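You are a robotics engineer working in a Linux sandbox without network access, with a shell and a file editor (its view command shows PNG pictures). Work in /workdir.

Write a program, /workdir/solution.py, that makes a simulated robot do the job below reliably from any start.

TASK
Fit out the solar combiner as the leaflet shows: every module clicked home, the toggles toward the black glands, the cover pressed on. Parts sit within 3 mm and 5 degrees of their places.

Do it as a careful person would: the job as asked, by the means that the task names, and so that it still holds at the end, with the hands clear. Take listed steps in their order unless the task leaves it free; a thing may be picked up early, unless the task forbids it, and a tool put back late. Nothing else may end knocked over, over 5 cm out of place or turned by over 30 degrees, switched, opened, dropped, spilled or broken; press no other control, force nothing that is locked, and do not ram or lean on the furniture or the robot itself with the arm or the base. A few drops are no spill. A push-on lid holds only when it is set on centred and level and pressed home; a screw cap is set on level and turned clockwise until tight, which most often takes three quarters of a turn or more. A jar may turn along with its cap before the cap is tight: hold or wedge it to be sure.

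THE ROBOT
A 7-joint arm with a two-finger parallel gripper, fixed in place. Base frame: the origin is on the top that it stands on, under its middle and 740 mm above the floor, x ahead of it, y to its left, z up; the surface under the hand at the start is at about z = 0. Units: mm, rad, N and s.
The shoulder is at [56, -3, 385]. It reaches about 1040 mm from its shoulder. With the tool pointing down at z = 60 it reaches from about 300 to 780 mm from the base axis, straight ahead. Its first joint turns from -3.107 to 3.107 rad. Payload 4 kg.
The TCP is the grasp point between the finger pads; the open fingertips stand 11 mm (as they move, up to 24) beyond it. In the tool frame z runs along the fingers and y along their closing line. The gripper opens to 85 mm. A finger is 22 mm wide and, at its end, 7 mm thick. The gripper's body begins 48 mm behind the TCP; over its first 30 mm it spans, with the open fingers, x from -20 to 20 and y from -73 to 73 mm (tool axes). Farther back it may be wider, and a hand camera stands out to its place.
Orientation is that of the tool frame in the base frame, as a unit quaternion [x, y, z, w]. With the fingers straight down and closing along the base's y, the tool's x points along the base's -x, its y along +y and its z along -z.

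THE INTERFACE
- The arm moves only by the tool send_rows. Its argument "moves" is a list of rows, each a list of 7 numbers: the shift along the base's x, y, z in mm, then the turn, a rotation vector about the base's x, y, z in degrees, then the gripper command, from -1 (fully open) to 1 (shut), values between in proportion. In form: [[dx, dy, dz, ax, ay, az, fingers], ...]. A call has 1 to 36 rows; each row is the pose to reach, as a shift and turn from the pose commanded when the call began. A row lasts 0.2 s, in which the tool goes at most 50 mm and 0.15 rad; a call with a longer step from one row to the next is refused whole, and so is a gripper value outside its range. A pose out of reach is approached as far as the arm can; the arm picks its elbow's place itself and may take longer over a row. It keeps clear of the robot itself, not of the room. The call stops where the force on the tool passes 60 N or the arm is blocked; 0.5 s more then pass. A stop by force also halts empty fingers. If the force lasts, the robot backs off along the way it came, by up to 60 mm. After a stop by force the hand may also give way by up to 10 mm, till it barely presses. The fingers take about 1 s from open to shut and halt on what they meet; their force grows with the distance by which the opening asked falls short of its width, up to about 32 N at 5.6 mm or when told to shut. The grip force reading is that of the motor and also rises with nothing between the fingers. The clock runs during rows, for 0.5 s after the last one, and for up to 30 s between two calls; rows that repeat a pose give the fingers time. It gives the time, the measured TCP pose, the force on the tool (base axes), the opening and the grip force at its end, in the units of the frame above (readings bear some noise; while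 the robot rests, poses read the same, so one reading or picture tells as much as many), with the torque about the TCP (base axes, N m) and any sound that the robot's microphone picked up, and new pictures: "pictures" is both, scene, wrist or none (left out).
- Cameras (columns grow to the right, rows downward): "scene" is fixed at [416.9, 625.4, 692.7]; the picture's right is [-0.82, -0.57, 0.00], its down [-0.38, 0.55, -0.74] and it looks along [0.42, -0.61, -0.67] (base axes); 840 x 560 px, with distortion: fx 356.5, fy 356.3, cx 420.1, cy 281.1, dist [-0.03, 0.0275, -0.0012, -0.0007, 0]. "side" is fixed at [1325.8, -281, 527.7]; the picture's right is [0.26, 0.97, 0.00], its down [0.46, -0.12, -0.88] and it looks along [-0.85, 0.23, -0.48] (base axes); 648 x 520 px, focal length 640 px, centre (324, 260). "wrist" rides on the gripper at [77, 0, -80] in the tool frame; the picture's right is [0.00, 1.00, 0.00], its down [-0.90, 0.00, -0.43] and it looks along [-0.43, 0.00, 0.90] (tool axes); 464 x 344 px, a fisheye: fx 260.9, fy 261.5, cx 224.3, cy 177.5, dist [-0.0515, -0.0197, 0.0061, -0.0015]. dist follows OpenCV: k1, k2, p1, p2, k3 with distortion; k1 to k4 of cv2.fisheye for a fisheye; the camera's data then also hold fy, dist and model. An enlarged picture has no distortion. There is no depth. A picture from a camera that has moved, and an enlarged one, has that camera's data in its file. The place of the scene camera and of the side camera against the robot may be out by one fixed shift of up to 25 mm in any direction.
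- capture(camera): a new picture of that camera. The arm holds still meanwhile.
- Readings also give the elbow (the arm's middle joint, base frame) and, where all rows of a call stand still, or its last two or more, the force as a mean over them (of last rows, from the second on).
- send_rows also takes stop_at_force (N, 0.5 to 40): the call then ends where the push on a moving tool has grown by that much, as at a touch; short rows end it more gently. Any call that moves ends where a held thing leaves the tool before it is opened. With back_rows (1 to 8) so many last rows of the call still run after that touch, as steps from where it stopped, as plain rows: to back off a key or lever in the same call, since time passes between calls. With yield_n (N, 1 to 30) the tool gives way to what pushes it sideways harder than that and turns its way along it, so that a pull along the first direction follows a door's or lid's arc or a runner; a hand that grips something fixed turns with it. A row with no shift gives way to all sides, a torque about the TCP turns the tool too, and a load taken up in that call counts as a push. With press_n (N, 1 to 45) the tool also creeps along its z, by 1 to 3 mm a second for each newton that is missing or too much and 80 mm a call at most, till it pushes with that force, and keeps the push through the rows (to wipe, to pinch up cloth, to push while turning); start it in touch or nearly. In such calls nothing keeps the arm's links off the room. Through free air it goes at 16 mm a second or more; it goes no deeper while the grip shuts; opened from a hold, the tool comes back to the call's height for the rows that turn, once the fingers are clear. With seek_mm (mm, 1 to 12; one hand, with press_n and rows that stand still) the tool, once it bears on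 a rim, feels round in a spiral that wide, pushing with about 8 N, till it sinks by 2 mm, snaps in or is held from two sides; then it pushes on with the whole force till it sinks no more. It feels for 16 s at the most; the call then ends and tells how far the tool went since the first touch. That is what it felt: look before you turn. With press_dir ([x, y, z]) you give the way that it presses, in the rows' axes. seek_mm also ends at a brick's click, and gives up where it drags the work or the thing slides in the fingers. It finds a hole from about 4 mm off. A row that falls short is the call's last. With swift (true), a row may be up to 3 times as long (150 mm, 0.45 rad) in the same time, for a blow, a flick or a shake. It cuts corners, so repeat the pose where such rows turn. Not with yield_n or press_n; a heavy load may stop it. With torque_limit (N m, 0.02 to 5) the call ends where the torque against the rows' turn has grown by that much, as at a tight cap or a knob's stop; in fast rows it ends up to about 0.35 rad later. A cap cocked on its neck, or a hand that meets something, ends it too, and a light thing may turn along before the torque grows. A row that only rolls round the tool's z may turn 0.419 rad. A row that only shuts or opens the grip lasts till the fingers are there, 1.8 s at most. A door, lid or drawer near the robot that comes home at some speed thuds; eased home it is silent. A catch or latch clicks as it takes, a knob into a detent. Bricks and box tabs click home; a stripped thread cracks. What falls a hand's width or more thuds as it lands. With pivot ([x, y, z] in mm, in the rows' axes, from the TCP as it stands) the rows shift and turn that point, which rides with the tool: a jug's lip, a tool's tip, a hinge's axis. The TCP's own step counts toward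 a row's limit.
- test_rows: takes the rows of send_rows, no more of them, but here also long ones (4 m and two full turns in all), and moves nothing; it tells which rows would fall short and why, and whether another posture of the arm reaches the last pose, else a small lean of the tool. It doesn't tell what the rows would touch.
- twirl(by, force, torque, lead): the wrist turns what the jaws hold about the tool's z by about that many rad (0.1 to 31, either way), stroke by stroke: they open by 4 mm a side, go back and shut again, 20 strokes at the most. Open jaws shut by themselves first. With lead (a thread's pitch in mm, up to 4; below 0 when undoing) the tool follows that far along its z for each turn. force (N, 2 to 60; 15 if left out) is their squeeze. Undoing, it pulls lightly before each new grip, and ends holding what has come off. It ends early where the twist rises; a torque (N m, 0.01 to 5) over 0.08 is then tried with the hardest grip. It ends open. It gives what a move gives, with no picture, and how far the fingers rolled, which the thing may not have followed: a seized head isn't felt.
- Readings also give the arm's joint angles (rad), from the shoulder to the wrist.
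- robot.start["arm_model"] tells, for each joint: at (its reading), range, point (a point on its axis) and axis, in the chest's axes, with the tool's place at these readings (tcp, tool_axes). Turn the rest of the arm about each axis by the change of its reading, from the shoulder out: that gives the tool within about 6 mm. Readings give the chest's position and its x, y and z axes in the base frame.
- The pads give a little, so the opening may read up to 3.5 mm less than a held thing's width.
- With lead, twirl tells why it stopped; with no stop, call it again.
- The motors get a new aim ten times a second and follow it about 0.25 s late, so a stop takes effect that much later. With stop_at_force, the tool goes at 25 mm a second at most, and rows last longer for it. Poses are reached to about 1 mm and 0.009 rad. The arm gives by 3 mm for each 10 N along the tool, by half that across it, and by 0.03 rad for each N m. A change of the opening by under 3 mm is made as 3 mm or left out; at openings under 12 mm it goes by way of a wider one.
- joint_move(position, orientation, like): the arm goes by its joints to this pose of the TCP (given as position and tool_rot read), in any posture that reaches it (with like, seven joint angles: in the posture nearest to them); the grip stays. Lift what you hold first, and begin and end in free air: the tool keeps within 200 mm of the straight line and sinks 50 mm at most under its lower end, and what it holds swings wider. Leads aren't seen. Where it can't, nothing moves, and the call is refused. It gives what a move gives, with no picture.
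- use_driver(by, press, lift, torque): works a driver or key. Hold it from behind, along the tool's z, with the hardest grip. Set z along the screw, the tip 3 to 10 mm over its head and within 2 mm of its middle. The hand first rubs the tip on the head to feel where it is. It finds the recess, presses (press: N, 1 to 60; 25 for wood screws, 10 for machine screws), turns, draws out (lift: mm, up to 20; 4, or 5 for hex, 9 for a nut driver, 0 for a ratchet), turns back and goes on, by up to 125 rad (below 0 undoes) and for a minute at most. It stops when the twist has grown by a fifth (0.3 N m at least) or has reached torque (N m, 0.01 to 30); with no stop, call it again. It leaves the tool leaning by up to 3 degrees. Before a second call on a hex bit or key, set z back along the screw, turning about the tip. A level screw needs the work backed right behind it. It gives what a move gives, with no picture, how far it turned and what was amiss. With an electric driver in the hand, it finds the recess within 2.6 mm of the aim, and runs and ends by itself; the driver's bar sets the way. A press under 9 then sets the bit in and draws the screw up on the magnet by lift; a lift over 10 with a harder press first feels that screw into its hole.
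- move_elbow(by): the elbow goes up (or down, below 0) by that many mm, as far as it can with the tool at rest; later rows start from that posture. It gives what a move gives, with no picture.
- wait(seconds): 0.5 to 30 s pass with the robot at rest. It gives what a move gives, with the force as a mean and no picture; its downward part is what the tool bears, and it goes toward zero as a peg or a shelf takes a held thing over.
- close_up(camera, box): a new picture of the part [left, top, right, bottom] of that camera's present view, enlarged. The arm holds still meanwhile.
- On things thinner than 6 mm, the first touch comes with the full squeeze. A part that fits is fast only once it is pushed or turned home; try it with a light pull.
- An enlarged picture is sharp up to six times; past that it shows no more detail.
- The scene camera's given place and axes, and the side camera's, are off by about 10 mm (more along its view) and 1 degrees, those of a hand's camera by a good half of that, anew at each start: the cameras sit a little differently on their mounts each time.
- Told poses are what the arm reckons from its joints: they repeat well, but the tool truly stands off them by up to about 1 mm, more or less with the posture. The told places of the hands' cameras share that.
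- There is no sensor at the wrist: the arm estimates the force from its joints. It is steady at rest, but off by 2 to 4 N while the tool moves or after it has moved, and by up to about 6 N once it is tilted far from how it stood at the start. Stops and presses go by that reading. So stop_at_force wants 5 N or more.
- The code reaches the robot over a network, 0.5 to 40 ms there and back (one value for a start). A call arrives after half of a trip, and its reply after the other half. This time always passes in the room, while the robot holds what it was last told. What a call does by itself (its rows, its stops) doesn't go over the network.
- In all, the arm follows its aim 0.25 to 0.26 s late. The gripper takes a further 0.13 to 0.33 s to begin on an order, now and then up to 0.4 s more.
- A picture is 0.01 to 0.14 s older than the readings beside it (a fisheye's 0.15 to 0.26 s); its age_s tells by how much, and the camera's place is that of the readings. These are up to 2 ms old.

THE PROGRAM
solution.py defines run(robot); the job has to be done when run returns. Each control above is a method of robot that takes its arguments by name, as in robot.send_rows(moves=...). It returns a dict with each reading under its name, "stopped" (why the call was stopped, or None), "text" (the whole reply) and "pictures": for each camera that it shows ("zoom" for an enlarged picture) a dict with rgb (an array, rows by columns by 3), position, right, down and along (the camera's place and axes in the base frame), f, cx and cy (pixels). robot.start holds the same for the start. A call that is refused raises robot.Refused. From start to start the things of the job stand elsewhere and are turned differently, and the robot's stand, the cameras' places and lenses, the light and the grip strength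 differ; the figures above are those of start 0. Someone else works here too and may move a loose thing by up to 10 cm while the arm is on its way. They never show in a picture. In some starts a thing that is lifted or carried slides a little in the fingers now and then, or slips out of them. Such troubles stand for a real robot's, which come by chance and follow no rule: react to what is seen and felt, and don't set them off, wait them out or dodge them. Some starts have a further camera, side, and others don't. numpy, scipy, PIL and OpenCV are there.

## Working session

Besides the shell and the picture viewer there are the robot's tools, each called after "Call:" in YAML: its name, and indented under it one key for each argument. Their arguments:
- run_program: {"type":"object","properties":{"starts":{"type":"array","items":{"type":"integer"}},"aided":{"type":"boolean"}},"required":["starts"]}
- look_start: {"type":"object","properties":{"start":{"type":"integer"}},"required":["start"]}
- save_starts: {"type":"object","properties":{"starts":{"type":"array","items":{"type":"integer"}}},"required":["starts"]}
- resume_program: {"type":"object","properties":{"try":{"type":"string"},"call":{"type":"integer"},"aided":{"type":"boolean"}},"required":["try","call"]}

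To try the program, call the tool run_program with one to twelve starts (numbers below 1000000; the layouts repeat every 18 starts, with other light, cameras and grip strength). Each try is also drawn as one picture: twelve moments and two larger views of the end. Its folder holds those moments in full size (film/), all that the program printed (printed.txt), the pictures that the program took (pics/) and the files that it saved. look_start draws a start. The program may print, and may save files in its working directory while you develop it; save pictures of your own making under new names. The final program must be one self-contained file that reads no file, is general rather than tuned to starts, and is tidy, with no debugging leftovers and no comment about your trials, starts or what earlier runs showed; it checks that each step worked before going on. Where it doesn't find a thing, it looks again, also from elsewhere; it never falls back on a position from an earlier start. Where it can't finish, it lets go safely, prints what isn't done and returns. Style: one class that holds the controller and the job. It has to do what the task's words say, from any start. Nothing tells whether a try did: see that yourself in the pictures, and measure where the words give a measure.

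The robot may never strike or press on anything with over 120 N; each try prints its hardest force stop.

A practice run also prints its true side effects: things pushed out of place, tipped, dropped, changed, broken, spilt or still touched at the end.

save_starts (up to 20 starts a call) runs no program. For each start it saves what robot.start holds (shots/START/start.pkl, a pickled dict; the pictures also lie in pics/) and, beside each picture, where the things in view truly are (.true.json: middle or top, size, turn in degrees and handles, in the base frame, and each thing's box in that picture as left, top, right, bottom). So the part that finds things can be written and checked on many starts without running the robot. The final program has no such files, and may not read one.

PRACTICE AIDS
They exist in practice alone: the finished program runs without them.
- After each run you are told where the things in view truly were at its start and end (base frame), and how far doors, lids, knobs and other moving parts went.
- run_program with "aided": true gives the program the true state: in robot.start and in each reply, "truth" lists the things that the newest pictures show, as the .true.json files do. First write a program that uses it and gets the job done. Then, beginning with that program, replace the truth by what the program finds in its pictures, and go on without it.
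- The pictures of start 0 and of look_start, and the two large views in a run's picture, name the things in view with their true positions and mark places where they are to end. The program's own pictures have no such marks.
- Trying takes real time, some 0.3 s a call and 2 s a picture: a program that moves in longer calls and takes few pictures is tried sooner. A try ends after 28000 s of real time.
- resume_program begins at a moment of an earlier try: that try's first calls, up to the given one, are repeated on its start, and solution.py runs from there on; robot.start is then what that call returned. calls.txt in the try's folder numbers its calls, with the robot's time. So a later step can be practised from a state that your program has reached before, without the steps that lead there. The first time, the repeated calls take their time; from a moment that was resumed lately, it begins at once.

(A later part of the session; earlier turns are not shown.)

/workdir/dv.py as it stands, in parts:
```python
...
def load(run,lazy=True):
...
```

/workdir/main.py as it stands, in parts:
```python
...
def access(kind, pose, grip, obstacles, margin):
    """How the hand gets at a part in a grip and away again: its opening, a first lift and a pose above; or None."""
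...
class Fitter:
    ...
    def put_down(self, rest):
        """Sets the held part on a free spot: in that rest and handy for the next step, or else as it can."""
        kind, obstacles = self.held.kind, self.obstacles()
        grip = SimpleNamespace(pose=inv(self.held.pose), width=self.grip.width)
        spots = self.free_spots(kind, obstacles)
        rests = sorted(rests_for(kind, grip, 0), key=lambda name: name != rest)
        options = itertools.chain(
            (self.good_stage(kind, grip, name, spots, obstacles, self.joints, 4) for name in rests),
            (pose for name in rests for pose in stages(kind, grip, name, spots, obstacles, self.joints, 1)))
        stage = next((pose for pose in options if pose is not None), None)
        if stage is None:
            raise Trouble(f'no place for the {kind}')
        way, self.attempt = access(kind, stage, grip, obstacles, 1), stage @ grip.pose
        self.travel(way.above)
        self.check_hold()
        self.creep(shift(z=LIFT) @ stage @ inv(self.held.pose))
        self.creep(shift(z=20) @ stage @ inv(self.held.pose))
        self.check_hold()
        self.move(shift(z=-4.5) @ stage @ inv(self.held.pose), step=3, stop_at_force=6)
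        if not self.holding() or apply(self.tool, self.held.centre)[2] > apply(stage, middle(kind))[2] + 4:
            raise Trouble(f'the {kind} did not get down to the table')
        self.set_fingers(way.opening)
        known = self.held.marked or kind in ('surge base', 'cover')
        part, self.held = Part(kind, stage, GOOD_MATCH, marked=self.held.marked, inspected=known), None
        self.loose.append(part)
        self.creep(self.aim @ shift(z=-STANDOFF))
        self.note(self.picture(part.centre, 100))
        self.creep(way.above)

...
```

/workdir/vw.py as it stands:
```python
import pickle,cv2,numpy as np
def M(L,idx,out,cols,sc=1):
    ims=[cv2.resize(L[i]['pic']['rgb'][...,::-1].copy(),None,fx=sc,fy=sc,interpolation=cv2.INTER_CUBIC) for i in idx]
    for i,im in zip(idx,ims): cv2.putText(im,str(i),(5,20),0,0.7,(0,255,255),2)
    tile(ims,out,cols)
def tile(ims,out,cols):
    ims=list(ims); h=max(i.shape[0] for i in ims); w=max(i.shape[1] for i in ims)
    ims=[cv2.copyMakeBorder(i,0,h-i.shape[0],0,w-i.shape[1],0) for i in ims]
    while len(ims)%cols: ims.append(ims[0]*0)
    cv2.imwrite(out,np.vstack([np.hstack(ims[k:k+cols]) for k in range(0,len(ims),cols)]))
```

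```bash
cd /workdir; sed -n 330,640p src/p2.py
```

```text
    for parts, pose in screens:
        outline(view, parts, pose, covered)
    return covered


def in_sight(view, kind, pose, others):
    """The share of a part's corners that are in the picture and not behind something else."""
    return unscreened(view, apply(pose, corners(opaque(kind)).reshape(-1, 3)), others).mean()


def examine(view, kind, pose, others, lenient=False, yaw_spread=4):
    """Fits a part near a pose and rates it; unless lenient, a toggle or window that fails to show rules it out."""
    pose, merit = fit(view, kind, pose, (3, 3, 1.0, 0.2, 0.2, yaw_spread), others)
    factor, marked = colour_rating(view, kind, pose, others, lenient)
    return Part(kind, pose, merit * factor * (0.85 if rest_of(pose) in ('front', 'back', 'over') else 1.0), marked)


@lru_cache(maxsize=None)
def skin(kind):
    """Points spread over a part's faces, clear of their edges: places, normals times area, and colours."""
    found = []
    for (low, high), colour in zip(BLOCKS[kind], COLOURS[kind]):
        counts = np.ceil((high - low) / (2.5 if colour in MARKS else 7))
        ticks = [np.linspace(a + 1.3, b - 1.3, int(n)) for a, b, n in zip(low, high, counts)]
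        for axis, side in itertools.product(range(3), (-1, 1)):
            face = [[(low, high)[side > 0][k]] if k == axis else ticks[k] for k in range(3)]
            areas = np.delete((high - low) / counts, axis)
            if areas.min() > 1:
                found += [(point, side * np.eye(3)[axis] * areas.prod(), colour) for point in itertools.product(*face)]
    return [np.array(column) for column in zip(*found)]


def colour_rating(view, kind, pose, others, lenient):
    """A factor for how well a part's colours show where they should, and whether its toggle or window does."""
    points, normals, colours = skin(kind)
    area = (normals * unit(apply(inv(pose), view.pose[:3, 3]) - points)).sum(1)
    shown = area > 0.22 * np.linalg.norm(normals, axis=1)
    shown[shown] = unscreened(view, apply(pose, points[shown]), [(opaque(kind), pose), *others])
    column, row = np.rint(project(view, apply(pose, points))).astype(int).T

    def share(name, where):
        return np.average(colour_maps(view)[name][row[where], column[where]], weights=area[where])

    grain = np.linalg.norm(apply(pose, middle(kind)) - view.pose[:3, 3]) / view.f
    factor, marked = 1.0, False
    for colour in set(colours) - {'glass'}:
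        own = shown & (colours == colour)
        if colour in MARKS:
            if area[own].sum() > 22 * max(1, grain ** 2):
                marked = bool(share(colour, own) > 0.25)
                factor *= 1.15 if marked else 0.8 * lenient
        elif area[own].sum() < 120:
            factor = 0
        elif colour == 'handle':
            around = shown & ~own & (abs(points - (0, 0, 63)) < (38, 20, 1)).all(1)
            contrast = share('dark', own) - (0 if lenient or not around.any() else share('dark', around))
            factor *= 1.25 * ramp(contrast, 0.3, 0.65)
        else:
            hue = share(MAP_OF.get(colour, colour) if lenient else colour, own)
            factor *= ramp(1 - share('table', own), 0.3, 0.7) * (0.75 + 0.25 * ramp(hue, 0.1, 0.6))
    return float(factor), marked


def thickest(view, patch):
    """The pixel deepest inside a patch, and that depth in mm."""
    depth = cv2.distanceTransform(np.pad(patch.astype(np.uint8), 1), cv2.DIST_L2, 3)[1:-1, 1:-1]
    _, radius, _, pixel = cv2.minMaxLoc(depth)
    return pixel, radius * apply(inv(view.pose), ground(view, pixel, 20)[0])[2] / view.f


def table_in(view):
    """The part of the picture that shows the table and what is on it."""
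    table = cv2.morphologyEx((colour_maps(view)['table'] > 0.7).astype(np.uint8), cv2.MORPH_OPEN, np.ones((11, 11)))
    count, labels, stats, _ = cv2.connectedComponentsWithStats(table)
    if count > 1:
        large = 1 + np.flatnonzero(stats[1:, cv2.CC_STAT_AREA] > 0.2 * stats[1:, cv2.CC_STAT_AREA].max())
        table = np.isin(labels, large).astype(np.uint8)
        cv2.fillConvexPoly(table, cv2.convexHull(cv2.findNonZero(table)), 1)
    return table


def candidates(view, votes, kinds, pixel):
    """The likeliest ways for a part of these kinds to make the patch of colour round a pixel."""
    for kind in kinds:
        level, span, ring = (70, 24, 6) if kind == 'cover' else (25, 40, 0)
        guesses = match(view, votes, kind, RESTS_TO_TRY[kind], ground(view, pixel, level)[0], span, 2.0,
                        range(0, 180, 6) if kind == 'cover' else range(0, 360, 12), ring)
        taken = []
        for score, pose in guesses:
            if score < max(300, 0.65 * guesses[0][0]):
                break
            same_rest = [other for other in taken if other[2, :3] @ pose[2, :3] > 0.9]
            if len(same_rest) < 4 and all(np.sum(pose[:3, :3] * other[:3, :3]) < 2.85 for other in same_rest):
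                taken.append(pose)
                yield kind, pose


def recheck(view, part, others):
    """A part fitted anew; where its toggle or window does not show, also in the ways that give the same outline."""
    best = own = examine(view, part.kind, part.pose, others, lenient=part.marked or part.astray)
    centre = shift(*middle(part.kind))
    for twin in () if own.marked else LOOKALIKES.get(part.kind, ()):
        pose = own.pose @ centre @ twin @ inv(centre)
        rival = examine(view, part.kind, shift(z=lowest(part.kind, own.pose) - lowest(part.kind, pose)) @ pose, others)
        if rival.merit > best.merit + 0.05 and (rival.marked or not part.marked):
            best = rival
    own.marked |= part.marked
    return best


def in_place(view, part, others):
    """Whether the view shows a part at its pose, with its toggle or window where that should be."""
    seen = examine(view, part.kind, part.pose, others, lenient=True)
    return seen.merit > 0.48 and near(seen.pose, part.pose, 2.8, 4.5) and (seen.marked or part.kind not in LOOKALIKES)


def framing(parts):
    """The middle and the radius of a picture of these parts."""
    points = np.concatenate([apply(part.pose, corners(BLOCKS[part.kind])) for part in parts]).reshape(-1, 3)
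    centre = (points.min(0) + points.max(0)) / 2
    return centre, np.clip(np.linalg.norm(points - centre, axis=1).max() + 25, 80, 130)


def settle(parts, new):
    """The parts with a new one among them, unless a better match already takes up its room."""
    rivals = [part for part in parts if clearance(bulk(part), bulk(new)) < -3]
    if any(rival.merit >= new.merit + 0.15 * new.inspected for rival in rivals):
        return parts
    return [part for part in parts if part not in rivals] + [new]


def scan(view, known, standing, suspect=None):
    """The loose parts as they are now: known ones checked against the view, and new ones found in it."""
    parts, doubtful = [], []
    for k, part in enumerate(known):
        others, sure = standing + [solid(other) for other in parts + known[k + 1:]], True
        if in_sight(view, part.kind, part.pose, others) >= 0.85:
            seen = recheck(view, part, others)
            sure = part is not suspect and seen.merit > np.clip(part.merit - 0.2, GOOD_MATCH, SURE_MATCH)
            if seen.merit < FAIR_MATCH:
                continue
            part.pose, part.merit, part.marked = seen.pose, seen.merit, seen.marked
        (parts if sure else doubtful).append(part)
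    votes = gains(view)
    furniture = np.concatenate([placed(*screen) for screen in standing])
    off_table = 1 - table_in(view)
    for colour, kinds in KINDS_BY_COLOUR.items():
        tried = off_table.copy()
        for _ in range(7):
            others = standing + [solid(part) for part in parts]
            covered = covering(view, view.screens + others)
            patch = cv2.morphologyEx((votes[colour] > 0.2).astype(np.uint8), cv2.MORPH_CLOSE, np.ones((3, 3)))
            pixel, depth = thickest(view, patch > cv2.dilate(tried | covered, np.ones((3, 3))))
            if depth < 4.5:
                break
            free = {name: value * (covered == 0) for name, value in votes.items()}
            options = [examine(view, kind, pose, others, yaw_spread=7)
                       for kind, pose in candidates(view, free, kinds, pixel)
                       if clearance(placed(BLOCKS[kind], pose), furniture) > -5
                       and in_sight(view, kind, pose, others) >= 0.5]
            best = max(options, key=lambda part: part.merit, default=None)
            best = best and recheck(view, best, others)
            if best and best.merit > GOOD_MATCH and in_sight(view, best.kind, best.pose, others) >= 0.85:
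                parts = settle(parts, best)
            if best not in parts:
                spot = ground(view, pixel, 20)[0]
                view.riddles.append((depth, spot))
                cv2.circle(tried, pixel, int(35 * view.f / np.linalg.norm(spot - view.pose[:3, 3])), 1, -1)
    for part in doubtful:
        for other in [other for other in parts if other.kind == part.kind and other not in known]:
            for pose in alike(other.kind, other.pose):
                if near(pose, part.pose, 4, 8):
                    parts.remove(other)
                    if other.merit > part.merit:
                        part.pose, part.merit = pose, other.merit
        parts = settle(parts, part)
    return parts


# ---------------------------------------------------------------- parts that lie any old way

def strokes(view, known):
    """The straight edges in a view that the known things do not account for, as rays through their two ends."""
    red, green, blue = cv2.split(view.image)
    found = [cv2.createLineSegmentDetector(quant=1.0).detect(shade.astype(np.uint8))[0]
             for shade in (green, 128 + (red - blue) / 2)]
    lines = np.concatenate([np.zeros((0, 2, 2)), *(each.reshape(-1, 2, 2) for each in found if each is not None)])
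    explained, screens = covering(view, view.screens), [solid(part) for part in known]
    for part in known:
        points, halves = edges(part.kind)[:2]
        ends = apply(part.pose, np.stack([points - halves, points + halves], axis=1))
        pixels = project(view, ends[unscreened(view, ends.mean(1), screens)])
        cv2.polylines(explained, np.rint(pixels).astype(np.int32), False, 1, 3)
    column, row = np.clip(np.rint(np.linspace(lines[:, 0], lines[:, 1], 9)), 0, view.size - 1).astype(int).T
    lines = lines[(explained[row, column].mean(1) < 0.7) & (np.linalg.norm(lines[:, 1] - lines[:, 0], axis=1) > 10)]
    return unit(np.dstack([(lines - view.centre) / view.f, np.ones((len(lines), 2))]) @ view.pose[:3, :3].T)


def rods(views, known):
    """The edges in space on which the strokes of three or more views agree: their ends, and how sure they are."""
    each = [strokes(view, known) for view in views]
    owner = np.repeat(np.arange(len(views)), [len(rays) for rays in each])
    rays, eyes = np.concatenate(each), np.array([view.pose[:3, 3] for view in views])[owner]
    planes, runs = unit(np.cross(rays[:, 0], rays[:, 1])), rays[:, 1] - rays[:, 0]
    levels, found, weights = (eyes * planes).sum(1), [], []
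    for ray, eye, plane, own in zip(rays, eyes, planes, owner):
        ends = eye + ((levels - planes @ eye)[:, None] / (planes @ ray.T + 1e-12))[..., None] * ray
        along = np.einsum('nek,nk->ne', unit(ends - eyes[:, None] + 1e-9), runs) / (runs ** 2).sum(1)[:, None]
        shared = np.ptp(np.clip(along, -0.5, 0.5), axis=1) / np.maximum(np.ptp(along, axis=1), 1)
        mates = (owner != own) & (shared > 0.35) & (abs(ends[..., 2] - 65) < 70).all(1) & (abs(planes @ plane) < 0.995)
        agree = np.maximum(1 - (abs(ends[mates] @ planes[mates].T - levels[mates]).max(1) / 1.2) ** 2, 0)
        support = sum(agree[:, owner[mates] == k].max(1, initial=0) for k in range(len(views)))
        if support.max(initial=0) > 1.5:
            found.append(ends[mates][support.argmax()])
            weights.append(support.max() - 1)
    return np.reshape(found, (-1, 2, 3)), np.array(weights)


def trihedra(ends, weights):
    """Frames, best first, along whose axes many rods nearby run; each with a table of those rods and axes."""
    runs, middles = unit(ends[:, 1] - ends[:, 0]), ends.mean(1)
    weights = weights * np.linalg.norm(ends[:, 1] - ends[:, 0], axis=1)
    close = np.linalg.norm(middles[:, None] - middles, axis=2) < 70
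    found, taken = [], []
    for i, j in np.argwhere(np.triu(close & (abs(runs @ runs.T) < 0.12))):
        normal = unit(np.cross(runs[i], runs[j]))
        axes = np.c_[runs[i], np.cross(normal, runs[i]), normal]
        for _ in range(2):
            cosines = runs @ axes
            shares = cosines * (abs(cosines) > 0.994) * (weights * close[i] * close[j])[:, None]
            left, _, right = np.linalg.svd(runs.T @ shares + 1e-3 * axes)
            axes = left @ right
        found.append((np.sort(abs(shares).sum(0))[:2].sum(), frame(axes, (middles[i] + middles[j]) / 2), shares != 0))
    for _, pose, members in sorted(found, key=lambda item: -item[0]):
        steps = (inv(other) @ pose for other in taken)
        if not any(np.linalg.norm(step[:3, 3]) < 35 and abs(step[:3, :3]).max(0).min() > 0.995 for step in steps):
            taken.append(pose)
            yield pose, members


@lru_cache(maxsize=None)
def core(kind):
    """The middle of a part's largest opaque block, and the colour map in which it shows."""
    k = np.argmax(np.prod(BLOCKS[kind][:, 1] - BLOCKS[kind][:, 0], axis=1) * (COLOURS[kind] != 'glass'))
    return BLOCKS[kind][k].mean(0), MAP_OF.get(COLOURS[kind][k], 'case')


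def any_poses(kind, ends, weights, eyes):
    """Poses of a part, however it may lean, that bring its edges onto the rods; best first."""
    (points, halves), anchor, found = edges(kind)[:2], core(kind)[0], []
    for pose, members in itertools.islice(trihedra(ends, weights), 25):
        local = apply(inv(pose), ends)
        beads, axis, weight = map(np.array, zip(*[
            (bead, axis, weights[k]) for k, axis in np.argwhere(members)
            for bead in np.linspace(*local[k], 2 + int(np.ptp(local[k, :, axis]) / 3))]))
        for axes in QUARTER_TURNS:
            if kind == 'cover' and pose[2, :3] @ axes[:, 2] < 0.6:
                continue
            seen_from = apply(inv(pose @ frame(axes)), eyes) + anchor
            shown = np.mean([~hidden(points, eye, opaque(kind)) for eye in seen_from], axis=0)
            i, j = np.nonzero((axis[:, None] == abs(halves @ axes.T).argmax(1)) & (shown > 0.3))
            cells = np.rint((beads[i] - (points[j] - anchor) @ axes.T) / 2 + 32).astype(int)
            worth = weight[i] * np.sqrt(shown[j]) * abs(halves[j]).max(1) * ((cells >= 0) & (cells < 64)).all(1)
            votes = np.bincount(np.clip(cells, 0, 63) @ [4096, 64, 1], worth, 64 ** 3).astype(np.float32)
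            votes = uniform_filter(votes.reshape(64, 64, 64), 3)
            for _ in range(3):
                peak = np.array(np.unravel_index(votes.argmax(), votes.shape))
                found.append((votes.max(), pose @ frame(axes, 2 * (peak - 32)) @ shift(*-anchor)))
                votes[tuple(slice(max(k - 2, 0), k + 3) for k in peak)] = 0
    return [pose for _, pose in sorted(found, key=lambda item: -item[0])]


def weigh(views, kind, pose, others):
    """A part fitted to all the views at once, and rated."""
    pose, merit = refine(views, kind, pose, pose, (4, 4, 4, 5, 5, 5), others, np.eye(3), (3.5, 2, 1.2, 0.7))
    ratings = [colour_rating(view, kind, pose, others, lenient=True)
               for view in views if in_sight(view, kind, pose, others) > 0.2]
    factor, marked = np.mean(ratings, axis=0) if len(ratings) > len(views) / 2 else (0, 0)
    return Part(kind, pose, merit * factor * (1.1 if marked else 1), bool(marked), inspected=True)


def locate(views, kind, fixed, loose, guess):
    """The best match for a part that may lie any way on or against the fixed and the loose things; or None."""
    known, (anchor, colour) = fixed + loose, core(kind)
    others = [solid(part) for part in known]
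    firm, around = (np.concatenate([TABLE, *map(bulk, parts)]) for parts in (fixed, known))
    poses = [guess, *any_poses(kind, *rods(views, known), [view.pose[:3, 3] for view in views])]
    cores = np.array([apply(pose, anchor) for pose in poses])
    votes, tried, found = np.zeros(len(poses)), [], []
    for view in views:
        seen = unscreened(view, cores, others)
        column, row = np.rint(project(view, cores[seen])).astype(int).T
        votes[seen] += colour_maps(view)[colour][row, column] - 0.6
    for pose in itertools.compress(poses, votes > 0):
        if (len(tried) < 60 and not any(near(twin, other, 4, 8) for twin in alike(kind, pose) for other in tried)
                and clearance(placed(opaque(kind), pose), firm) > -5
                and clearance(placed(BLOCKS[kind], pose), around) < 6):
            tried.append(pose)
            part = weigh(views, kind, pose, others)
            if part.merit > GOOD_MATCH and clearance(placed(opaque(kind), part.pose), firm) > -3:
                found.append(part)
    return max(found, key=lambda part: part.merit, default=None)
```

```bash
cd /workdir; cat dv.py | head -30; cat > t72.py <<'E'
from dv import *
import glob,os
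for r in sorted(glob.glob('runs/0[45]*'))[-30:]:
    n=os.path.basename(r)
    try: L=load(n,False)
    except Exception as e: print(n,'x'); continue
    cs=[t['centre'] for v in L['views'] for t in (v.truth or []) if 'combiner' in t['name'] and 'cover' not in t['name']]
    names={t['name'] for v in L['views'] for t in (v.truth or []) if 'combiner' in t['name']}
    if cs: print(n,np.ptp(np.array(cs),axis=0),names)
E
timeout 500 python3 t72.py
```

```text
import pickle,time,glob
from main import *
from vw import tile
np.set_printoptions(precision=2,suppress=True,linewidth=160)
class Lazy(SimpleNamespace):
    def __getattr__(s,k):
        if k!='image': raise AttributeError(k)
        return cv2.GaussianBlur(s.rgb.astype(np.float32),(0,0),.7)
def load(run,lazy=True):
    f=open(glob.glob(f'/workdir/runs/{run}/log.pkl')[0],'rb'); L=pickle.load(f)
    if isinstance(L,tuple):
        R=[L]
        while True:
            try: R.append(pickle.load(f))
            except Exception: break
        L=dict(R[-1][1],views=[r[0] for r in R],start=pickle.load(open(f.name[:-7]+'start.pkl','rb')))
    L['views']=[Lazy(**{'riddles':[]}|{k:x for k,x in v.__dict__.items() if k!='image'}) for v in L['views']]
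    return L
def draw(v,items,sc=1,tag='',screens=True):
    im=cv2.resize(v.rgb[...,::-1].copy(),None,fx=sc,fy=sc,interpolation=cv2.INTER_CUBIC)
    if screens:
        for parts,pose in v.screens:
            m=cv2.resize(outline(v,parts,pose),None,fx=sc,fy=sc); cv2.drawContours(im,cv2.findContours(m,0,1)[0],-1,(255,0,255))
    for kind,pose,*c in items:
        P,H=edges(kind)[:2]; ok=~hidden(P,apply(inv(pose),v.pose[:3,3]),BLOCKS[kind][COLOURS[kind]!='glass'])
        for a,b in zip(project(v,apply(pose,(P-H*.6)[ok])),project(v,apply(pose,(P+H*.6)[ok]))):
            if abs(np.r_[a,b]).max()<3000: cv2.line(im,tuple((((a+.5)*sc-.5)*16).astype(int)),tuple((((b+.5)*sc-.5)*16).astype(int)),c[0] if c else (0,0,255),1,cv2.LINE_AA,4)
    cv2.putText(im,str(tag),(5,20),0,.6,(0,255,255),2)
    return im
def mapim(v):
040_start6 x
041_start6 x
042_start104 x
043_start104 x
045_start106 x
```

```bash
cd /workdir; cat > t72.py <<'E'
from dv import *
import glob,os
for r in sorted(glob.glob('runs/0[345]*'))[-40:]:
    n=os.path.basename(r)
    try: L=load(n,False)
    except Exception as e: continue
    cs=[t['centre'] for v in L['views'] for t in (v.truth or []) if 'combiner' in t['name'] and 'cover' not in t['name']]
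    names={t['name'] for v in L['views'] for t in (v.truth or [])}
    if cs: print(n,np.ptp(np.array(cs),axis=0))
print(names)
print([t for v in L['views'][:3] for t in v.truth][:3])
E
timeout 500 python3 t72.py | tail -8; python3 -c "
import json;d=json.load(open('/workdir/shots/0/pics/000_scene.true.json')) if 0 else None"; ls shots/0 shots/0/pics 2>/dev/null | head
```

```text
{'leaflet', 'main isolator', 'surge cartridge', 'clear cover', 'end stop', 'string breaker', 'surge base'}
[{'name': 'string breaker', 'centre': [468.0, -82.0, 36.0], 'size': [18.0, 80.0, 71.0], 'yaw': 11.0, 'tilt': 0, 'foot_top_z': [0.0, 71.0]}, {'name': 'string breaker', 'centre': [389.0, -16.0, 36.0], 'size': [18.0, 80.0, 71.0], 'yaw': 33.0, 'tilt': 0, 'foot_top_z': [0.0, 71.0]}, {'name': 'string breaker', 'centre': [398.0, -145.0, 36.0], 'size': [18.0, 80.0, 71.0], 'yaw': 79.0, 'tilt': 0, 'foot_top_z': [0.0, 71.0]}]
shots/0:
pics
start.pkl

shots/0/pics:
000_scene.json
000_scene.png
000_scene.true.json
000_side.json
000_side.png
```

```bash
cd /workdir; python3 - <<'E'
s=open('src/p5.py').read()
old="""        way, self.attempt = access(kind, stage, grip, obstacles, 1), stage @ grip.pose
"""
new="""        way = access(kind, stage, grip, obstacles, 1) or access(kind, stage, grip, obstacles, 4)
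        self.attempt = stage @ grip.pose
"""
assert old in s
open('src/p5.py','w').write(s.replace(old,new))
E
./build.sh; timeout 550 python3 mock.py 1 0.15 2>&1 | tail -20; cp main.py solution.py
```

```text
0 10 ok B B B BuB IlIuI SlSuS ClCuC CuC ElEuE V   2
1 10 ok B B B B IuI SuS C~lC?reachuC CuC~lCuC ElEuE VuV   2
2 10 ok B B B BuB I~bIuI~fI~rIrIuI~bIuI S~uSuS CuC CuC ElEuE V   2
3 10 ok B~bB B B BbB~rBuB~uB~uB IuI S~lSlS~fSuS C~uC ClCuC ElEuE V   2
4 10 ok B B B BuB I~fIuI SlSuS ClCuC~uC CuC EuE VuV   2
5 10 ok B B B BuB IuI SlSuS ClClCuC CuC EuE VuV   2
6 10 ok B~fB~fB~uB B BuB BuB IuI SuS CuC CuC VuElEuE~uE V   2
7 10 ok B~rB B~bBuB~fBbBuB B~rB~lBlB~bBuB BuB IuI SuS ClCuC CuC EuE V   2
8 10 ok B~fB B BuB BuB IuI SuS~oS~oSlSuS~fS~oSrS~uS C~uC CuC~fCuC EuE V   3
9 10 ok B B B BuB IlIuI SuS CuC C~uC EuE~uE V   1
10 10 ok B B~rB BuB BuB IuI SlSuS CuC CuC ElEuE~lEuE V   2
11 10 ok B~uB B B BuB IuI S~fSuS C~fCuC CfCuC~lCuC VuElEuE~uE V   2
12 10 ok B B BuB BuB~lBuB IuI S~oS~oSlSuS~fSuS ClClCuC CuC ElEuE V   3
13 10 ok B B B B~fBuB IlIuI SuS CuC CuC E~lEuE V   2
14 10 ok B B BuB B~fBuB I~uI S~fSuS C~uC~lC~uC CuC EuE V   1
15 10 ok B~fB B B~rBuB BuB IuI SuS~lSuS ClCuC~oCuC C~lClCuC ElEuE V   9
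16 10 ok B B B BuB IuI SuS C~fClCfCuC C~fCuC ElEuE V   2
17 10 ok B B BuB BuB IlI~rIuI~fI~lIuI~uI SlSuS C~lCuC ClCuC ElEuE~oElEuE V   3
```

Call:
run_program:
  starts: [200,201,202,203,204,205]

```text
start 200: the program ran to its end; ended at 1214 s after 743 calls; force stops 0; side effects: none; picture: runs/051_start200/film.png
truly, at the start (base frame, mm): string breaker middle [578.0, 314.0, 36.0], turned -134.0 degrees; string breaker middle [658.0, 317.0, 36.0], turned -129.0 degrees; string breaker middle [708.0, 381.0, 36.0], turned -162.0 degrees; string breaker middle [573.0, 416.0, 36.0], turned -127.0 degrees; main isolator middle [555.0, 131.0, 18.0], turned 100.0 degrees; surge base middle [564.0, 517.0, 18.0], turned -130.0 degrees; surge cartridge middle [400.0, 477.0, 9.0], turned 106.0 degrees; surge cartridge middle [303.0, 268.0, 9.0], turned 161.0 degrees; end stop middle [394.0, 361.0, 5.0], turned -48.0 degrees; clear cover middle [321.0, -30.0, 39.0], turned -150.0 degrees; leaflet middle [626.0, -89.0, 133.0], turned -142.0 degrees
truly, at the end (base frame, mm): string breaker middle [471.0, 252.0, 43.0], turned -135.0 degrees; string breaker middle [496.0, 277.0, 43.0], turned -135.0 degrees; string breaker middle [458.0, 239.0, 43.0], turned -135.0 degrees; string breaker middle [484.0, 265.0, 43.0], turned -135.0 degrees; main isolator middle [439.0, 220.0, 43.0], turned -135.0 degrees; surge base middle [414.0, 195.0, 30.0], turned -135.0 degrees; surge cartridge middle [407.0, 188.0, 51.0], turned -135.0 degrees; surge cartridge middle [420.0, 201.0, 51.0], turned 45.0 degrees; end stop middle [397.0, 178.0, 24.0], turned -135.0 degrees; clear cover middle [449.0, 230.0, 65.0], turned -135.0 degrees; leaflet middle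 [626.0, -89.0, 133.0], turned -142.0 degrees
All parts have clicked home and the cover is on.

start 201: the program ran to its end; ended at 1471 s after 915 calls; force stops 0; side effects: none; picture: runs/051_start201/film.png
truly, at the start (base frame, mm): string breaker middle [369.0, 50.0, 36.0], turned 49.0 degrees; string breaker middle [464.0, -43.0, 36.0], turned 27.0 degrees; string breaker middle [390.0, -99.0, 36.0], turned 31.0 degrees; string breaker middle [371.0, -150.0, 36.0], turned 54.0 degrees; main isolator middle [589.0, -23.0, 18.0], turned 149.0 degrees; surge base middle [260.0, 100.0, 18.0], turned 122.0 degrees; surge cartridge middle [325.0, 186.0, 9.0], turned -21.0 degrees; surge cartridge middle [774.0, 130.0, 9.0], turned -173.0 degrees; end stop middle [676.0, 264.0, 5.0], turned 147.0 degrees; clear cover middle [619.0, 386.0, 39.0], turned 56.0 degrees; leaflet middle [286.0, 381.0, 133.0], turned 46.0 degrees
truly, at the end (base frame, mm): string breaker middle [461.0, 115.0, 43.0], turned 45.0 degrees; string breaker middle [436.0, 89.0, 43.0], turned 45.0 degrees; string breaker middle [423.0, 76.0, 43.0], turned 45.0 degrees; string breaker middle [448.0, 102.0, 43.0], turned 45.0 degrees; main isolator middle [480.0, 134.0, 43.0], turned 45.0 degrees; surge base middle [506.0, 159.0, 30.0], turned -135.0 degrees; surge cartridge middle [499.0, 153.0, 51.0], turned 45.0 degrees; surge cartridge middle [511.0, 165.0, 51.0], turned 45.0 degrees; end stop middle [522.0, 175.0, 24.0], turned -135.0 degrees; clear cover middle [470.0, 124.0, 65.0], turned 45.0 degrees; leaflet middle [286.0, 381.0, 133.0], turned 46.0 degrees
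Trouble: the breaker has moved in the fingers.
Trouble: the arm did not get there (the held thing left the tool; the commanded pose is now the measured one).
Trouble: the hand did not get through (stopped in row 2: the held thing left the tool; the commanded pose is now the measured one).
Trouble: the arm did not get there (the held thing left the tool; the commanded pose is now the measured one).
Trouble: the end stop has moved in the fingers.
All parts have clicked home and the cover is on.

start 202: the program ran to its end; ended at 1276 s after 796 calls; force stops 0; side effects: none; picture: runs/051_start202/film.png
truly, at the start (base frame, mm): string breaker middle [671.0, -144.0, 36.0], turned 130.0 degrees; string breaker middle [627.0, -257.0, 36.0], turned 124.0 degrees; string breaker middle [734.0, -149.0, 36.0], turned 132.0 degrees; string breaker middle [738.0, -383.0, 36.0], turned 165.0 degrees; main isolator middle [547.0, -365.0, 18.0], turned 63.0 degrees; surge base middle [830.0, -234.0, 18.0], turned 12.0 degrees; surge cartridge middle [530.0, -19.0, 9.0], turned -103.0 degrees; surge cartridge middle [425.0, -264.0, 9.0], turned 162.0 degrees; end stop middle [440.0, 70.0, 5.0], turned 163.0 degrees; clear cover middle [285.0, -66.0, 39.0], turned 100.0 degrees
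truly, at the end (base frame, mm): string breaker middle [547.0, -201.0, 43.0], turned 135.0 degrees; string breaker middle [535.0, -188.0, 43.0], turned 135.0 degrees; string breaker middle [560.0, -214.0, 43.0], turned 135.0 degrees; string breaker middle [522.0, -175.0, 43.0], turned 135.0 degrees; main isolator middle [503.0, -156.0, 43.0], turned 135.0 degrees; surge base middle [477.0, -131.0, 30.0], turned -45.0 degrees; surge cartridge middle [471.0, -124.0, 51.0], turned 135.0 degrees; surge cartridge middle [484.0, -138.0, 51.0], turned -45.0 degrees; end stop middle [461.0, -115.0, 24.0], turned 135.0 degrees; clear cover middle [513.0, -166.0, 65.0], turned 135.0 degrees; leaflet middle [243.0, -407.0, 133.0], turned 140.0 degrees
Trouble: the hand did not get through (stopped in row 3: the held thing left the tool; the commanded pose is now the measured one).
Trouble: the hand did not get through (stopped in row 3: the held thing left the tool; the commanded pose is now the measured one).
Trouble: the isolator has moved in the fingers.
Trouble: the arm did not get there (the held thing left the tool; the commanded pose is now the measured one).
All parts have clicked home and the cover is on.

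start 203: the program ran to its end; ended at 1382 s after 845 calls; force stops 0; side effects: none; picture: runs/051_start203/film.png
truly, at the start (base frame, mm): string breaker middle [640.0, -126.0, 36.0], turned 145.0 degrees; string breaker middle [638.0, -325.0, 36.0], turned 132.0 degrees; string breaker middle [695.0, -345.0, 36.0], turned 151.0 degrees; string breaker middle [713.0, -403.0, 36.0], turned 137.0 degrees; main isolator middle [527.0, -452.0, 18.0], turned -73.0 degrees; surge base middle [770.0, -506.0, 18.0], turned -96.0 degrees; surge cartridge middle [311.0, 80.0, 9.0], turned 11.0 degrees; surge cartridge middle [384.0, 3.0, 9.0], turned 40.0 degrees; end stop middle [554.0, 14.0, 5.0], turned -100.0 degrees; clear cover middle [257.0, -127.0, 39.0], turned 110.0 degrees
truly, at the end (base frame, mm): string breaker middle [525.0, -249.0, 43.0], turned 135.0 degrees; string breaker middle [512.0, -236.0, 43.0], turned 135.0 degrees; string breaker middle [499.0, -223.0, 43.0], turned 135.0 degrees; string breaker middle [487.0, -211.0, 43.0], turned 135.0 degrees; main isolator middle [467.0, -192.0, 43.0], turned 135.0 degrees; surge base middle [442.0, -166.0, 30.0], turned 135.0 degrees; surge cartridge middle [436.0, -160.0, 51.0], turned -45.0 degrees; surge cartridge middle [448.0, -172.0, 51.0], turned 135.0 degrees; end stop middle [426.0, -150.0, 24.0], turned -45.0 degrees; clear cover middle [477.0, -201.0, 65.0], turned 135.0 degrees; leaflet middle [297.0, -537.0, 133.0], turned 142.0 degrees
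All parts have clicked home and the cover is on.

start 204: the program ran to its end; ended at 2876 s after 1710 calls; force stops 0; side effects: none; picture: runs/051_start204/film.png
truly, at the start (base frame, mm): string breaker middle [321.0, 310.0, 36.0], turned 110.0 degrees; string breaker middle [196.0, 301.0, 36.0], turned 107.0 degrees; string breaker middle [263.0, 246.0, 36.0], turned 75.0 degrees; string breaker middle [246.0, 185.0, 36.0], turned 93.0 degrees; main isolator middle [-1.0, 471.0, 18.0], turned -71.0 degrees; surge base middle [103.0, 353.0, 18.0], turned -160.0 degrees; surge cartridge middle [362.0, 588.0, 9.0], turned -41.0 degrees; surge cartridge middle [363.0, 435.0, 9.0], turned 167.0 degrees; end stop middle [244.0, 780.0, 5.0], turned -15.0 degrees; clear cover middle [80.0, 744.0, 39.0], turned 56.0 degrees; leaflet middle [-198.0, 471.0, 133.0], turned 90.0 degrees
truly, at the end (base frame, mm): string breaker middle [195.0, 403.0, 43.0], turned 90.0 degrees; string breaker middle [195.0, 439.0, 43.0], turned 90.0 degrees; string breaker middle [195.0, 457.0, 43.0], turned 90.0 degrees; string breaker middle [195.0, 421.0, 43.0], turned 90.0 degrees; main isolator middle [195.0, 484.0, 43.0], turned 90.0 degrees; surge base middle [195.0, 520.0, 30.0], turned 90.0 degrees; surge cartridge middle [195.0, 511.0, 51.0], turned -90.0 degrees; surge cartridge middle [195.0, 528.0, 51.0], turned -90.0 degrees; end stop middle [195.0, 543.0, 24.0], turned -90.0 degrees; clear cover middle [195.0, 470.0, 65.0], turned 90.0 degrees; leaflet middle [-198.0, 471.0, 133.0], turned 90.0 degrees
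Trouble: the isolator has moved in the fingers.
Trouble: the isolator has moved in the fingers.
Trouble: the arm did not get there (the held thing left the tool; the commanded pose is now the measured one).
Trouble: the surge base is not where it was.
Trouble: the arm did not get there (the held thing left the tool; the commanded pose is now the measured one).
Trouble: the cover is not where it was.
All parts have clicked home and the cover is on.

start 205: the program ran to its end; ended at 1171 s after 718 calls; force stops 0; side effects: none; picture: runs/051_start205/film.png
truly, at the start (base frame, mm): string breaker middle [720.0, -26.0, 36.0], turned 145.0 degrees; string breaker middle [740.0, -103.0, 36.0], turned 162.0 degrees; string breaker middle [860.0, -172.0, 36.0], turned 98.0 degrees; string breaker middle [908.0, -251.0, 36.0], turned 103.0 degrees; main isolator middle [720.0, -301.0, 18.0], turned 33.0 degrees; surge base middle [655.0, -415.0, 18.0], turned -86.0 degrees; surge cartridge middle [434.0, 148.0, 9.0], turned -24.0 degrees; surge cartridge middle [520.0, 214.0, 9.0], turned 31.0 degrees; end stop middle [642.0, 122.0, 5.0], turned 137.0 degrees; clear cover middle [347.0, 63.0, 39.0], turned 132.0 degrees; leaflet middle [316.0, -271.0, 133.0], turned 150.0 degrees
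truly, at the end (base frame, mm): string breaker middle [631.0, -143.0, 43.0], turned 135.0 degrees; string breaker middle [618.0, -130.0, 43.0], turned 135.0 degrees; string breaker middle [593.0, -105.0, 43.0], turned 135.0 degrees; string breaker middle [605.0, -117.0, 43.0], turned 135.0 degrees; main isolator middle [573.0, -86.0, 43.0], turned 135.0 degrees; surge base middle [548.0, -60.0, 30.0], turned -45.0 degrees; surge cartridge middle [542.0, -54.0, 51.0], turned -45.0 degrees; surge cartridge middle [554.0, -66.0, 51.0], turned -45.0 degrees; end stop middle [532.0, -44.0, 24.0], turned 135.0 degrees; clear cover middle [583.0, -95.0, 65.0], turned 135.0 degrees; leaflet middle [316.0, -271.0, 133.0], turned 150.0 degrees
All parts have clicked home and the cover is on.
```

View /workdir/runs/051_start204/film.png

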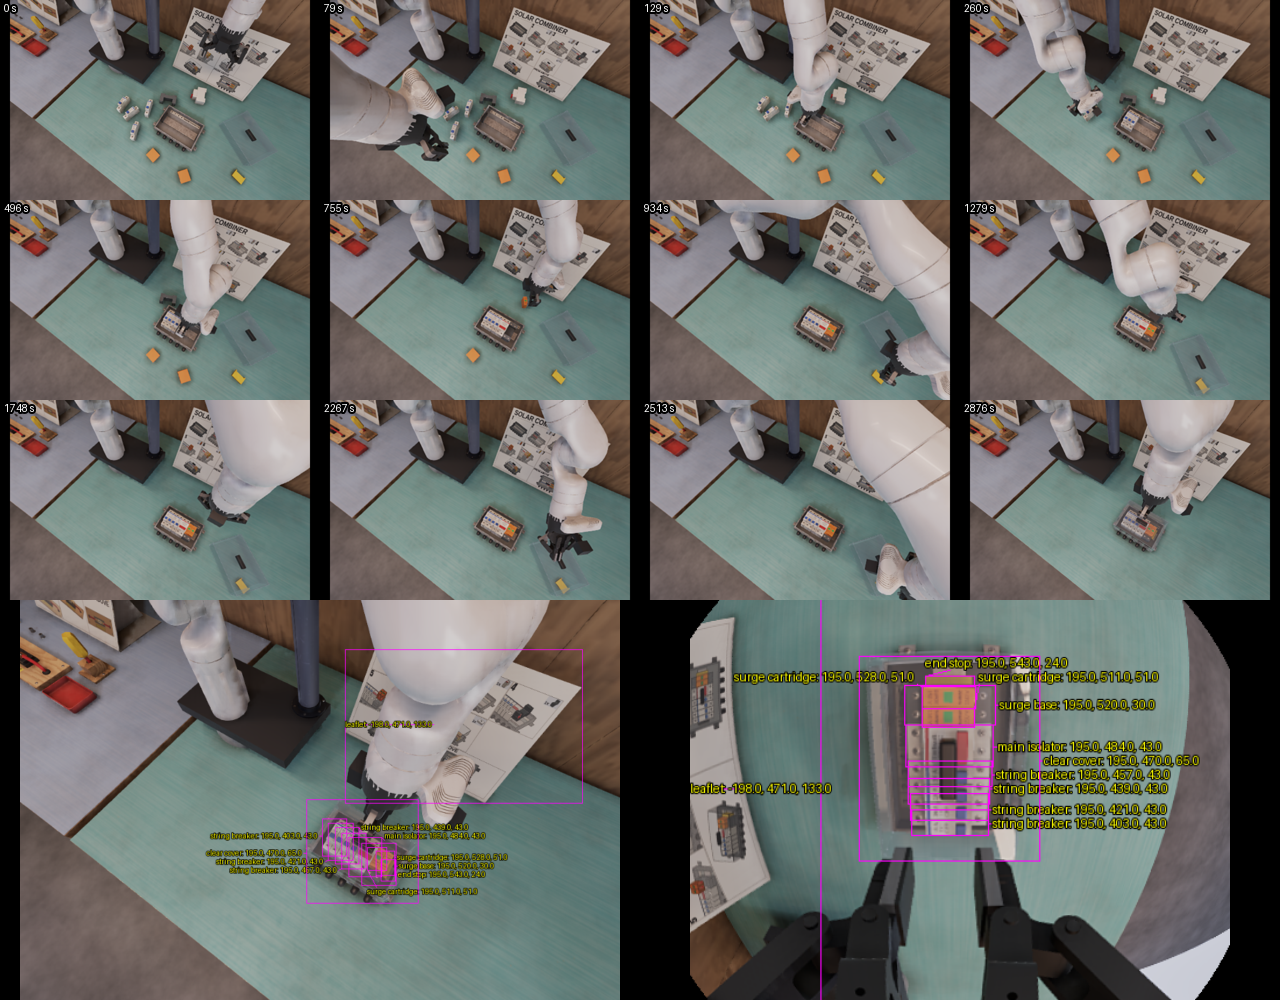

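```bash
cd /workdir; ls runs/051_start204 runs/051_start204/film; wc -l runs/051_start204/calls.txt; sed -n 1,8p runs/051_start204/calls.txt | cut -c1-200; ls runs/051_start204/pics | wc -l
```

```text
runs/051_start204:
calls.txt
film
film.png
pics
printed.txt
solution.py

runs/051_start204/film:
00_0s.png
01_79s.png
02_129s.png
03_260s.png
04_496s.png
05_755s.png
06_934s.png
07_1279s.png
08_1748s.png
09_2267s.png
10_2513s.png
11_2876s.png
1683 runs/051_start204/calls.txt
1 1.5 s send_rows
2 1.6 s close_up
3 3.7 s joint_move
4 4.7 s wait
5 4.7 s close_up
6 8.5 s joint_move
7 9.5 s wait
8 9.6 s close_up
814
```

```bash
cd /workdir; python3 - <<'E'
import cv2,numpy as np
ims=[cv2.imread(f'runs/051_start204/film/{n}.png') for n in ('05_755s','06_934s','07_1279s','09_2267s')]
print(ims[0].shape)
h,w=ims[0].shape[:2]
c=[cv2.resize(i[h//3:,w//2-40:],None,fx=1.5,fy=1.5) for i in ims]
cv2.imwrite('v/a.png',np.vstack([np.hstack(c[:2]),np.hstack(c[2:])]))
E
awk '$2>900 && $2<1080' runs/051_start204/calls.txt | awk '{printf "%s:%s:%s ",$1,$2,substr($4,1,5)}'; ls runs/051_start204/pics | sed -n '1,6p;300,310p'
```

```text
(400, 640, 3)
569:902.2:send_ 570:903.3:wait 571:903.3:close 572:904.9:joint 573:905.9:wait 574:905.9:close 575:909.4:send_ 576:910.4:wait 577:910.4:close 578:912.1:send_ 579:913.0:send_ 580:914.7:send_ 581:915.8:send_ 582:916.9:send_ 583:918.0:send_ 584:919.1:send_ 585:920.3:send_ 586:921.2:send_ 587:922.3:send_ 588:924.8:send_ 589:925.8:wait 590:925.8:close 591:928.7:send_ 592:930.9:joint 593:931.9:wait 594:931.9:close 595:934.5:joint 596:935.5:wait 597:935.5:close 598:938.5:joint 599:939.8:send_ 600:940.9:wait 601:940.9:close 602:944.8:send_ 603:945.8:wait 604:945.8:close 605:947.4:send_ 606:949.7:send_ 607:951.2:send_ 608:953.9:send_ 609:957.0:send_ 610:958.0:wait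 611:958.0:close 612:960.1:joint 613:961.4:send_ 614:962.3:send_ 615:963.2:send_ 616:964.8:joint 617:965.8:wait 618:965.8:close 619:969.7:joint 620:970.7:wait 621:970.7:close 622:978.0:joint 623:979.0:wait 624:979.0:close 625:980.9:joint 626:981.9:wait 627:981.9:close 628:984.7:joint 629:985.7:wait 630:985.7:close 631:989.8:joint 632:992.8:joint 633:995.9:joint 634:998.9:joint 635:999.9:wait 636:999.9:close 637:1004.1:joint 638:1005.1:wait 639:1005.1:close 640:1008.2:joint 641:1009.2:wait 642:1009.3:close 643:1012.7:joint 644:1015.4:joint 645:1016.4:wait 646:1016.4:close 647:1027.0:joint 648:1028.0:wait 649:1028.0:close 650:1030.2:joint 651:1031.2:wait 652:1031.2:close 653:1033.5:joint 654:1034.5:wait 655:1034.5:close 656:1036.8:joint 657:1037.8:wait 658:1037.9:close 659:1040.4:joint 660:1041.4:wait 661:1041.4:close 662:1044.0:joint 663:1045.0:wait 664:1045.1:close 665:1048.2:joint 666:1050.7:joint 667:1051.8:wait 668:1051.8:close 669:1057.9:joint 670:1058.9:wait 671:1058.9:close 672:1062.2:joint 673:1063.2:wait 674:1063.2:close 675:1066.6:joint 676:1067.6:wait 677:1067.6:close 678:1070.5:joint 679:1073.2:joint 680:1076.0:joint 681:1078.7:joint 682:1079.7:wait 683:1079.7:close 000_scene.json
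000_scene.png
000_side.json
000_side.png
000_wrist.json
000_wrist.png
1453_zoom.png
1456_zoom.json
1456_zoom.png
1460_zoom.json
1460_zoom.png
1463_zoom.json
1463_zoom.png
1466_zoom.json
1466_zoom.png
1476_zoom.json
1476_zoom.png
```

View /workdir/v/a.png

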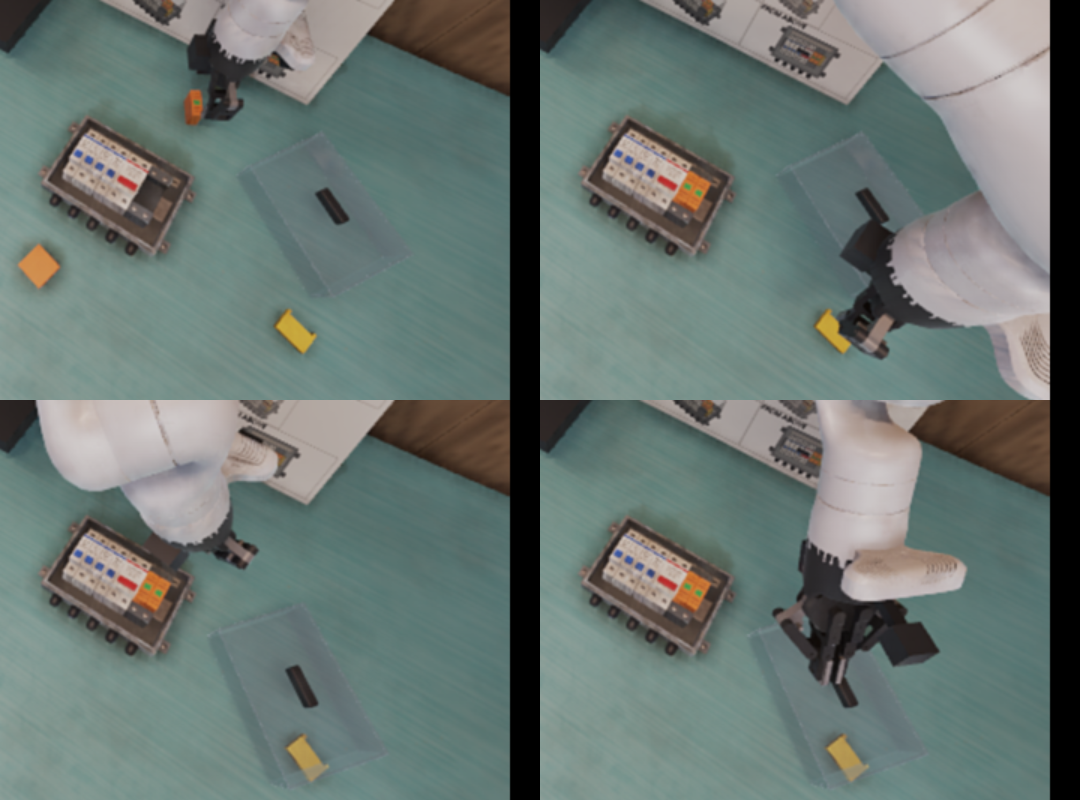

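```bash
cd /workdir; cat > pm.py <<'E'
import sys,cv2,glob,numpy as np,re
run=sys.argv[1]; want=[int(a) for a in sys.argv[2:]]
fs={int(re.findall(r'(\d+)_zoom',f)[0]):f for f in glob.glob(f'runs/{run}/pics/*_zoom.png')}
ks=sorted(fs); ims=[]
for w in want:
    k=min(ks,key=lambda k:abs(k-w)); im=cv2.imread(fs[k]); s=320/max(im.shape[:2]); im=cv2.resize(im,None,fx=s,fy=s)
    t=np.zeros((320,320,3),np.uint8); t[:im.shape[0],:im.shape[1]]=im; cv2.putText(t,str(k),(5,20),0,.6,(0,255,255),2); ims.append(t)
while len(ims)%4: ims.append(np.zeros((320,320,3),np.uint8))
cv2.imwrite('v/a.png',np.vstack([np.hstack(ims[i:i+4]) for i in range(0,len(ims),4)]))
print(ks[:3],len(ks),[k for k in ks if 560<k<700])
E
python3 pm.py 051_start204 594 597 601 604 611 618 621 624 627 630 636 639; awk '$2>1080' runs/051_start204/calls.txt | awk '$4=="send_rows"{printf "%s:%s ",$1,$2}' | cut -c1-600
```

```text
[2, 5, 9] 404 [565, 570, 578, 581, 588, 597, 601, 606, 616, 619, 626, 629, 632, 645, 649, 653, 657, 660, 667, 674, 677, 680, 683, 687, 693, 696, 699]
695:1093.8 696:1095.3 697:1096.8 1058:1783.3 1114:1865.5 1140:1909.2 1337:2290.0 1340:2293.6 1341:2294.5 1342:2295.4 1426:2440.5 1427:2442.1 1428:2443.6 1503:2589.5 1506:2594.1 1509:2596.4 1510:2598.8 1511:2600.3 1512:2603.0 1513:2606.1 1519:2614.6 1520:2616.5 1523:2620.2 1524:2621.5 1525:2624.0 1528:2628.7 1537:2646.7 1540:2651.2 1543:2653.2 1544:2655.6 1545:2657.4 1546:2660.1 1547:2663.2 1555:2676.1 1556:2678.0 1559:2681.6 1560:2682.9 1561:2685.4 1564:2689.9 1569:2698.6 1572:2703.8 1575:2705.8 1576:2708.1 1577:2709.6 1578:2712.3 1579:2715.4 1589:2734.2 1590:2736.2 1593:2739.8 1594:2741.1 159
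```

View /workdir/v/a.png

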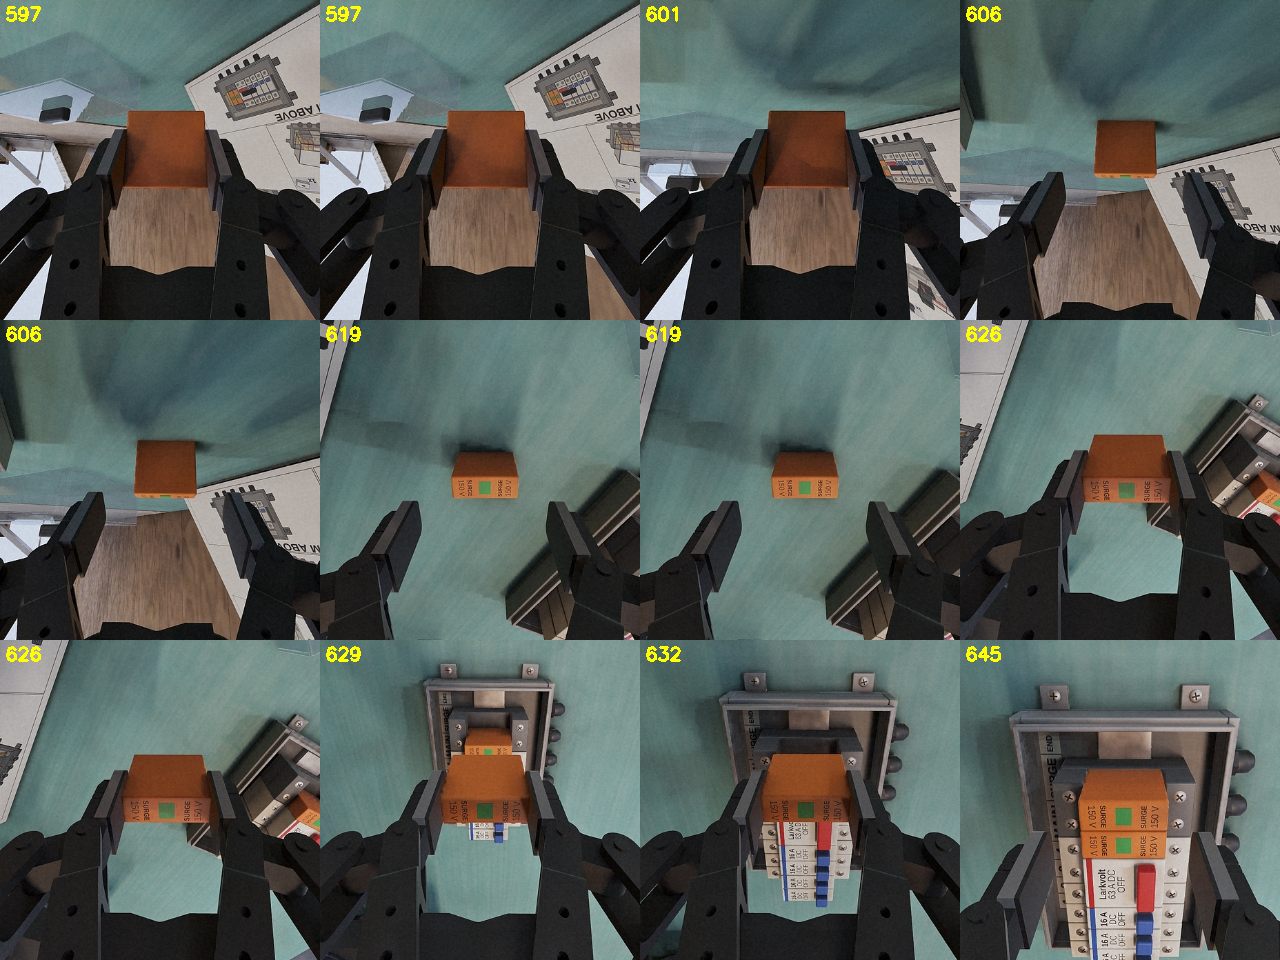

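```bash
cd /workdir; python3 pm.py 051_start204 653 657 660 667 674 677 680 683 687 693 696 699 >/dev/null
```

```text
(no output)
```

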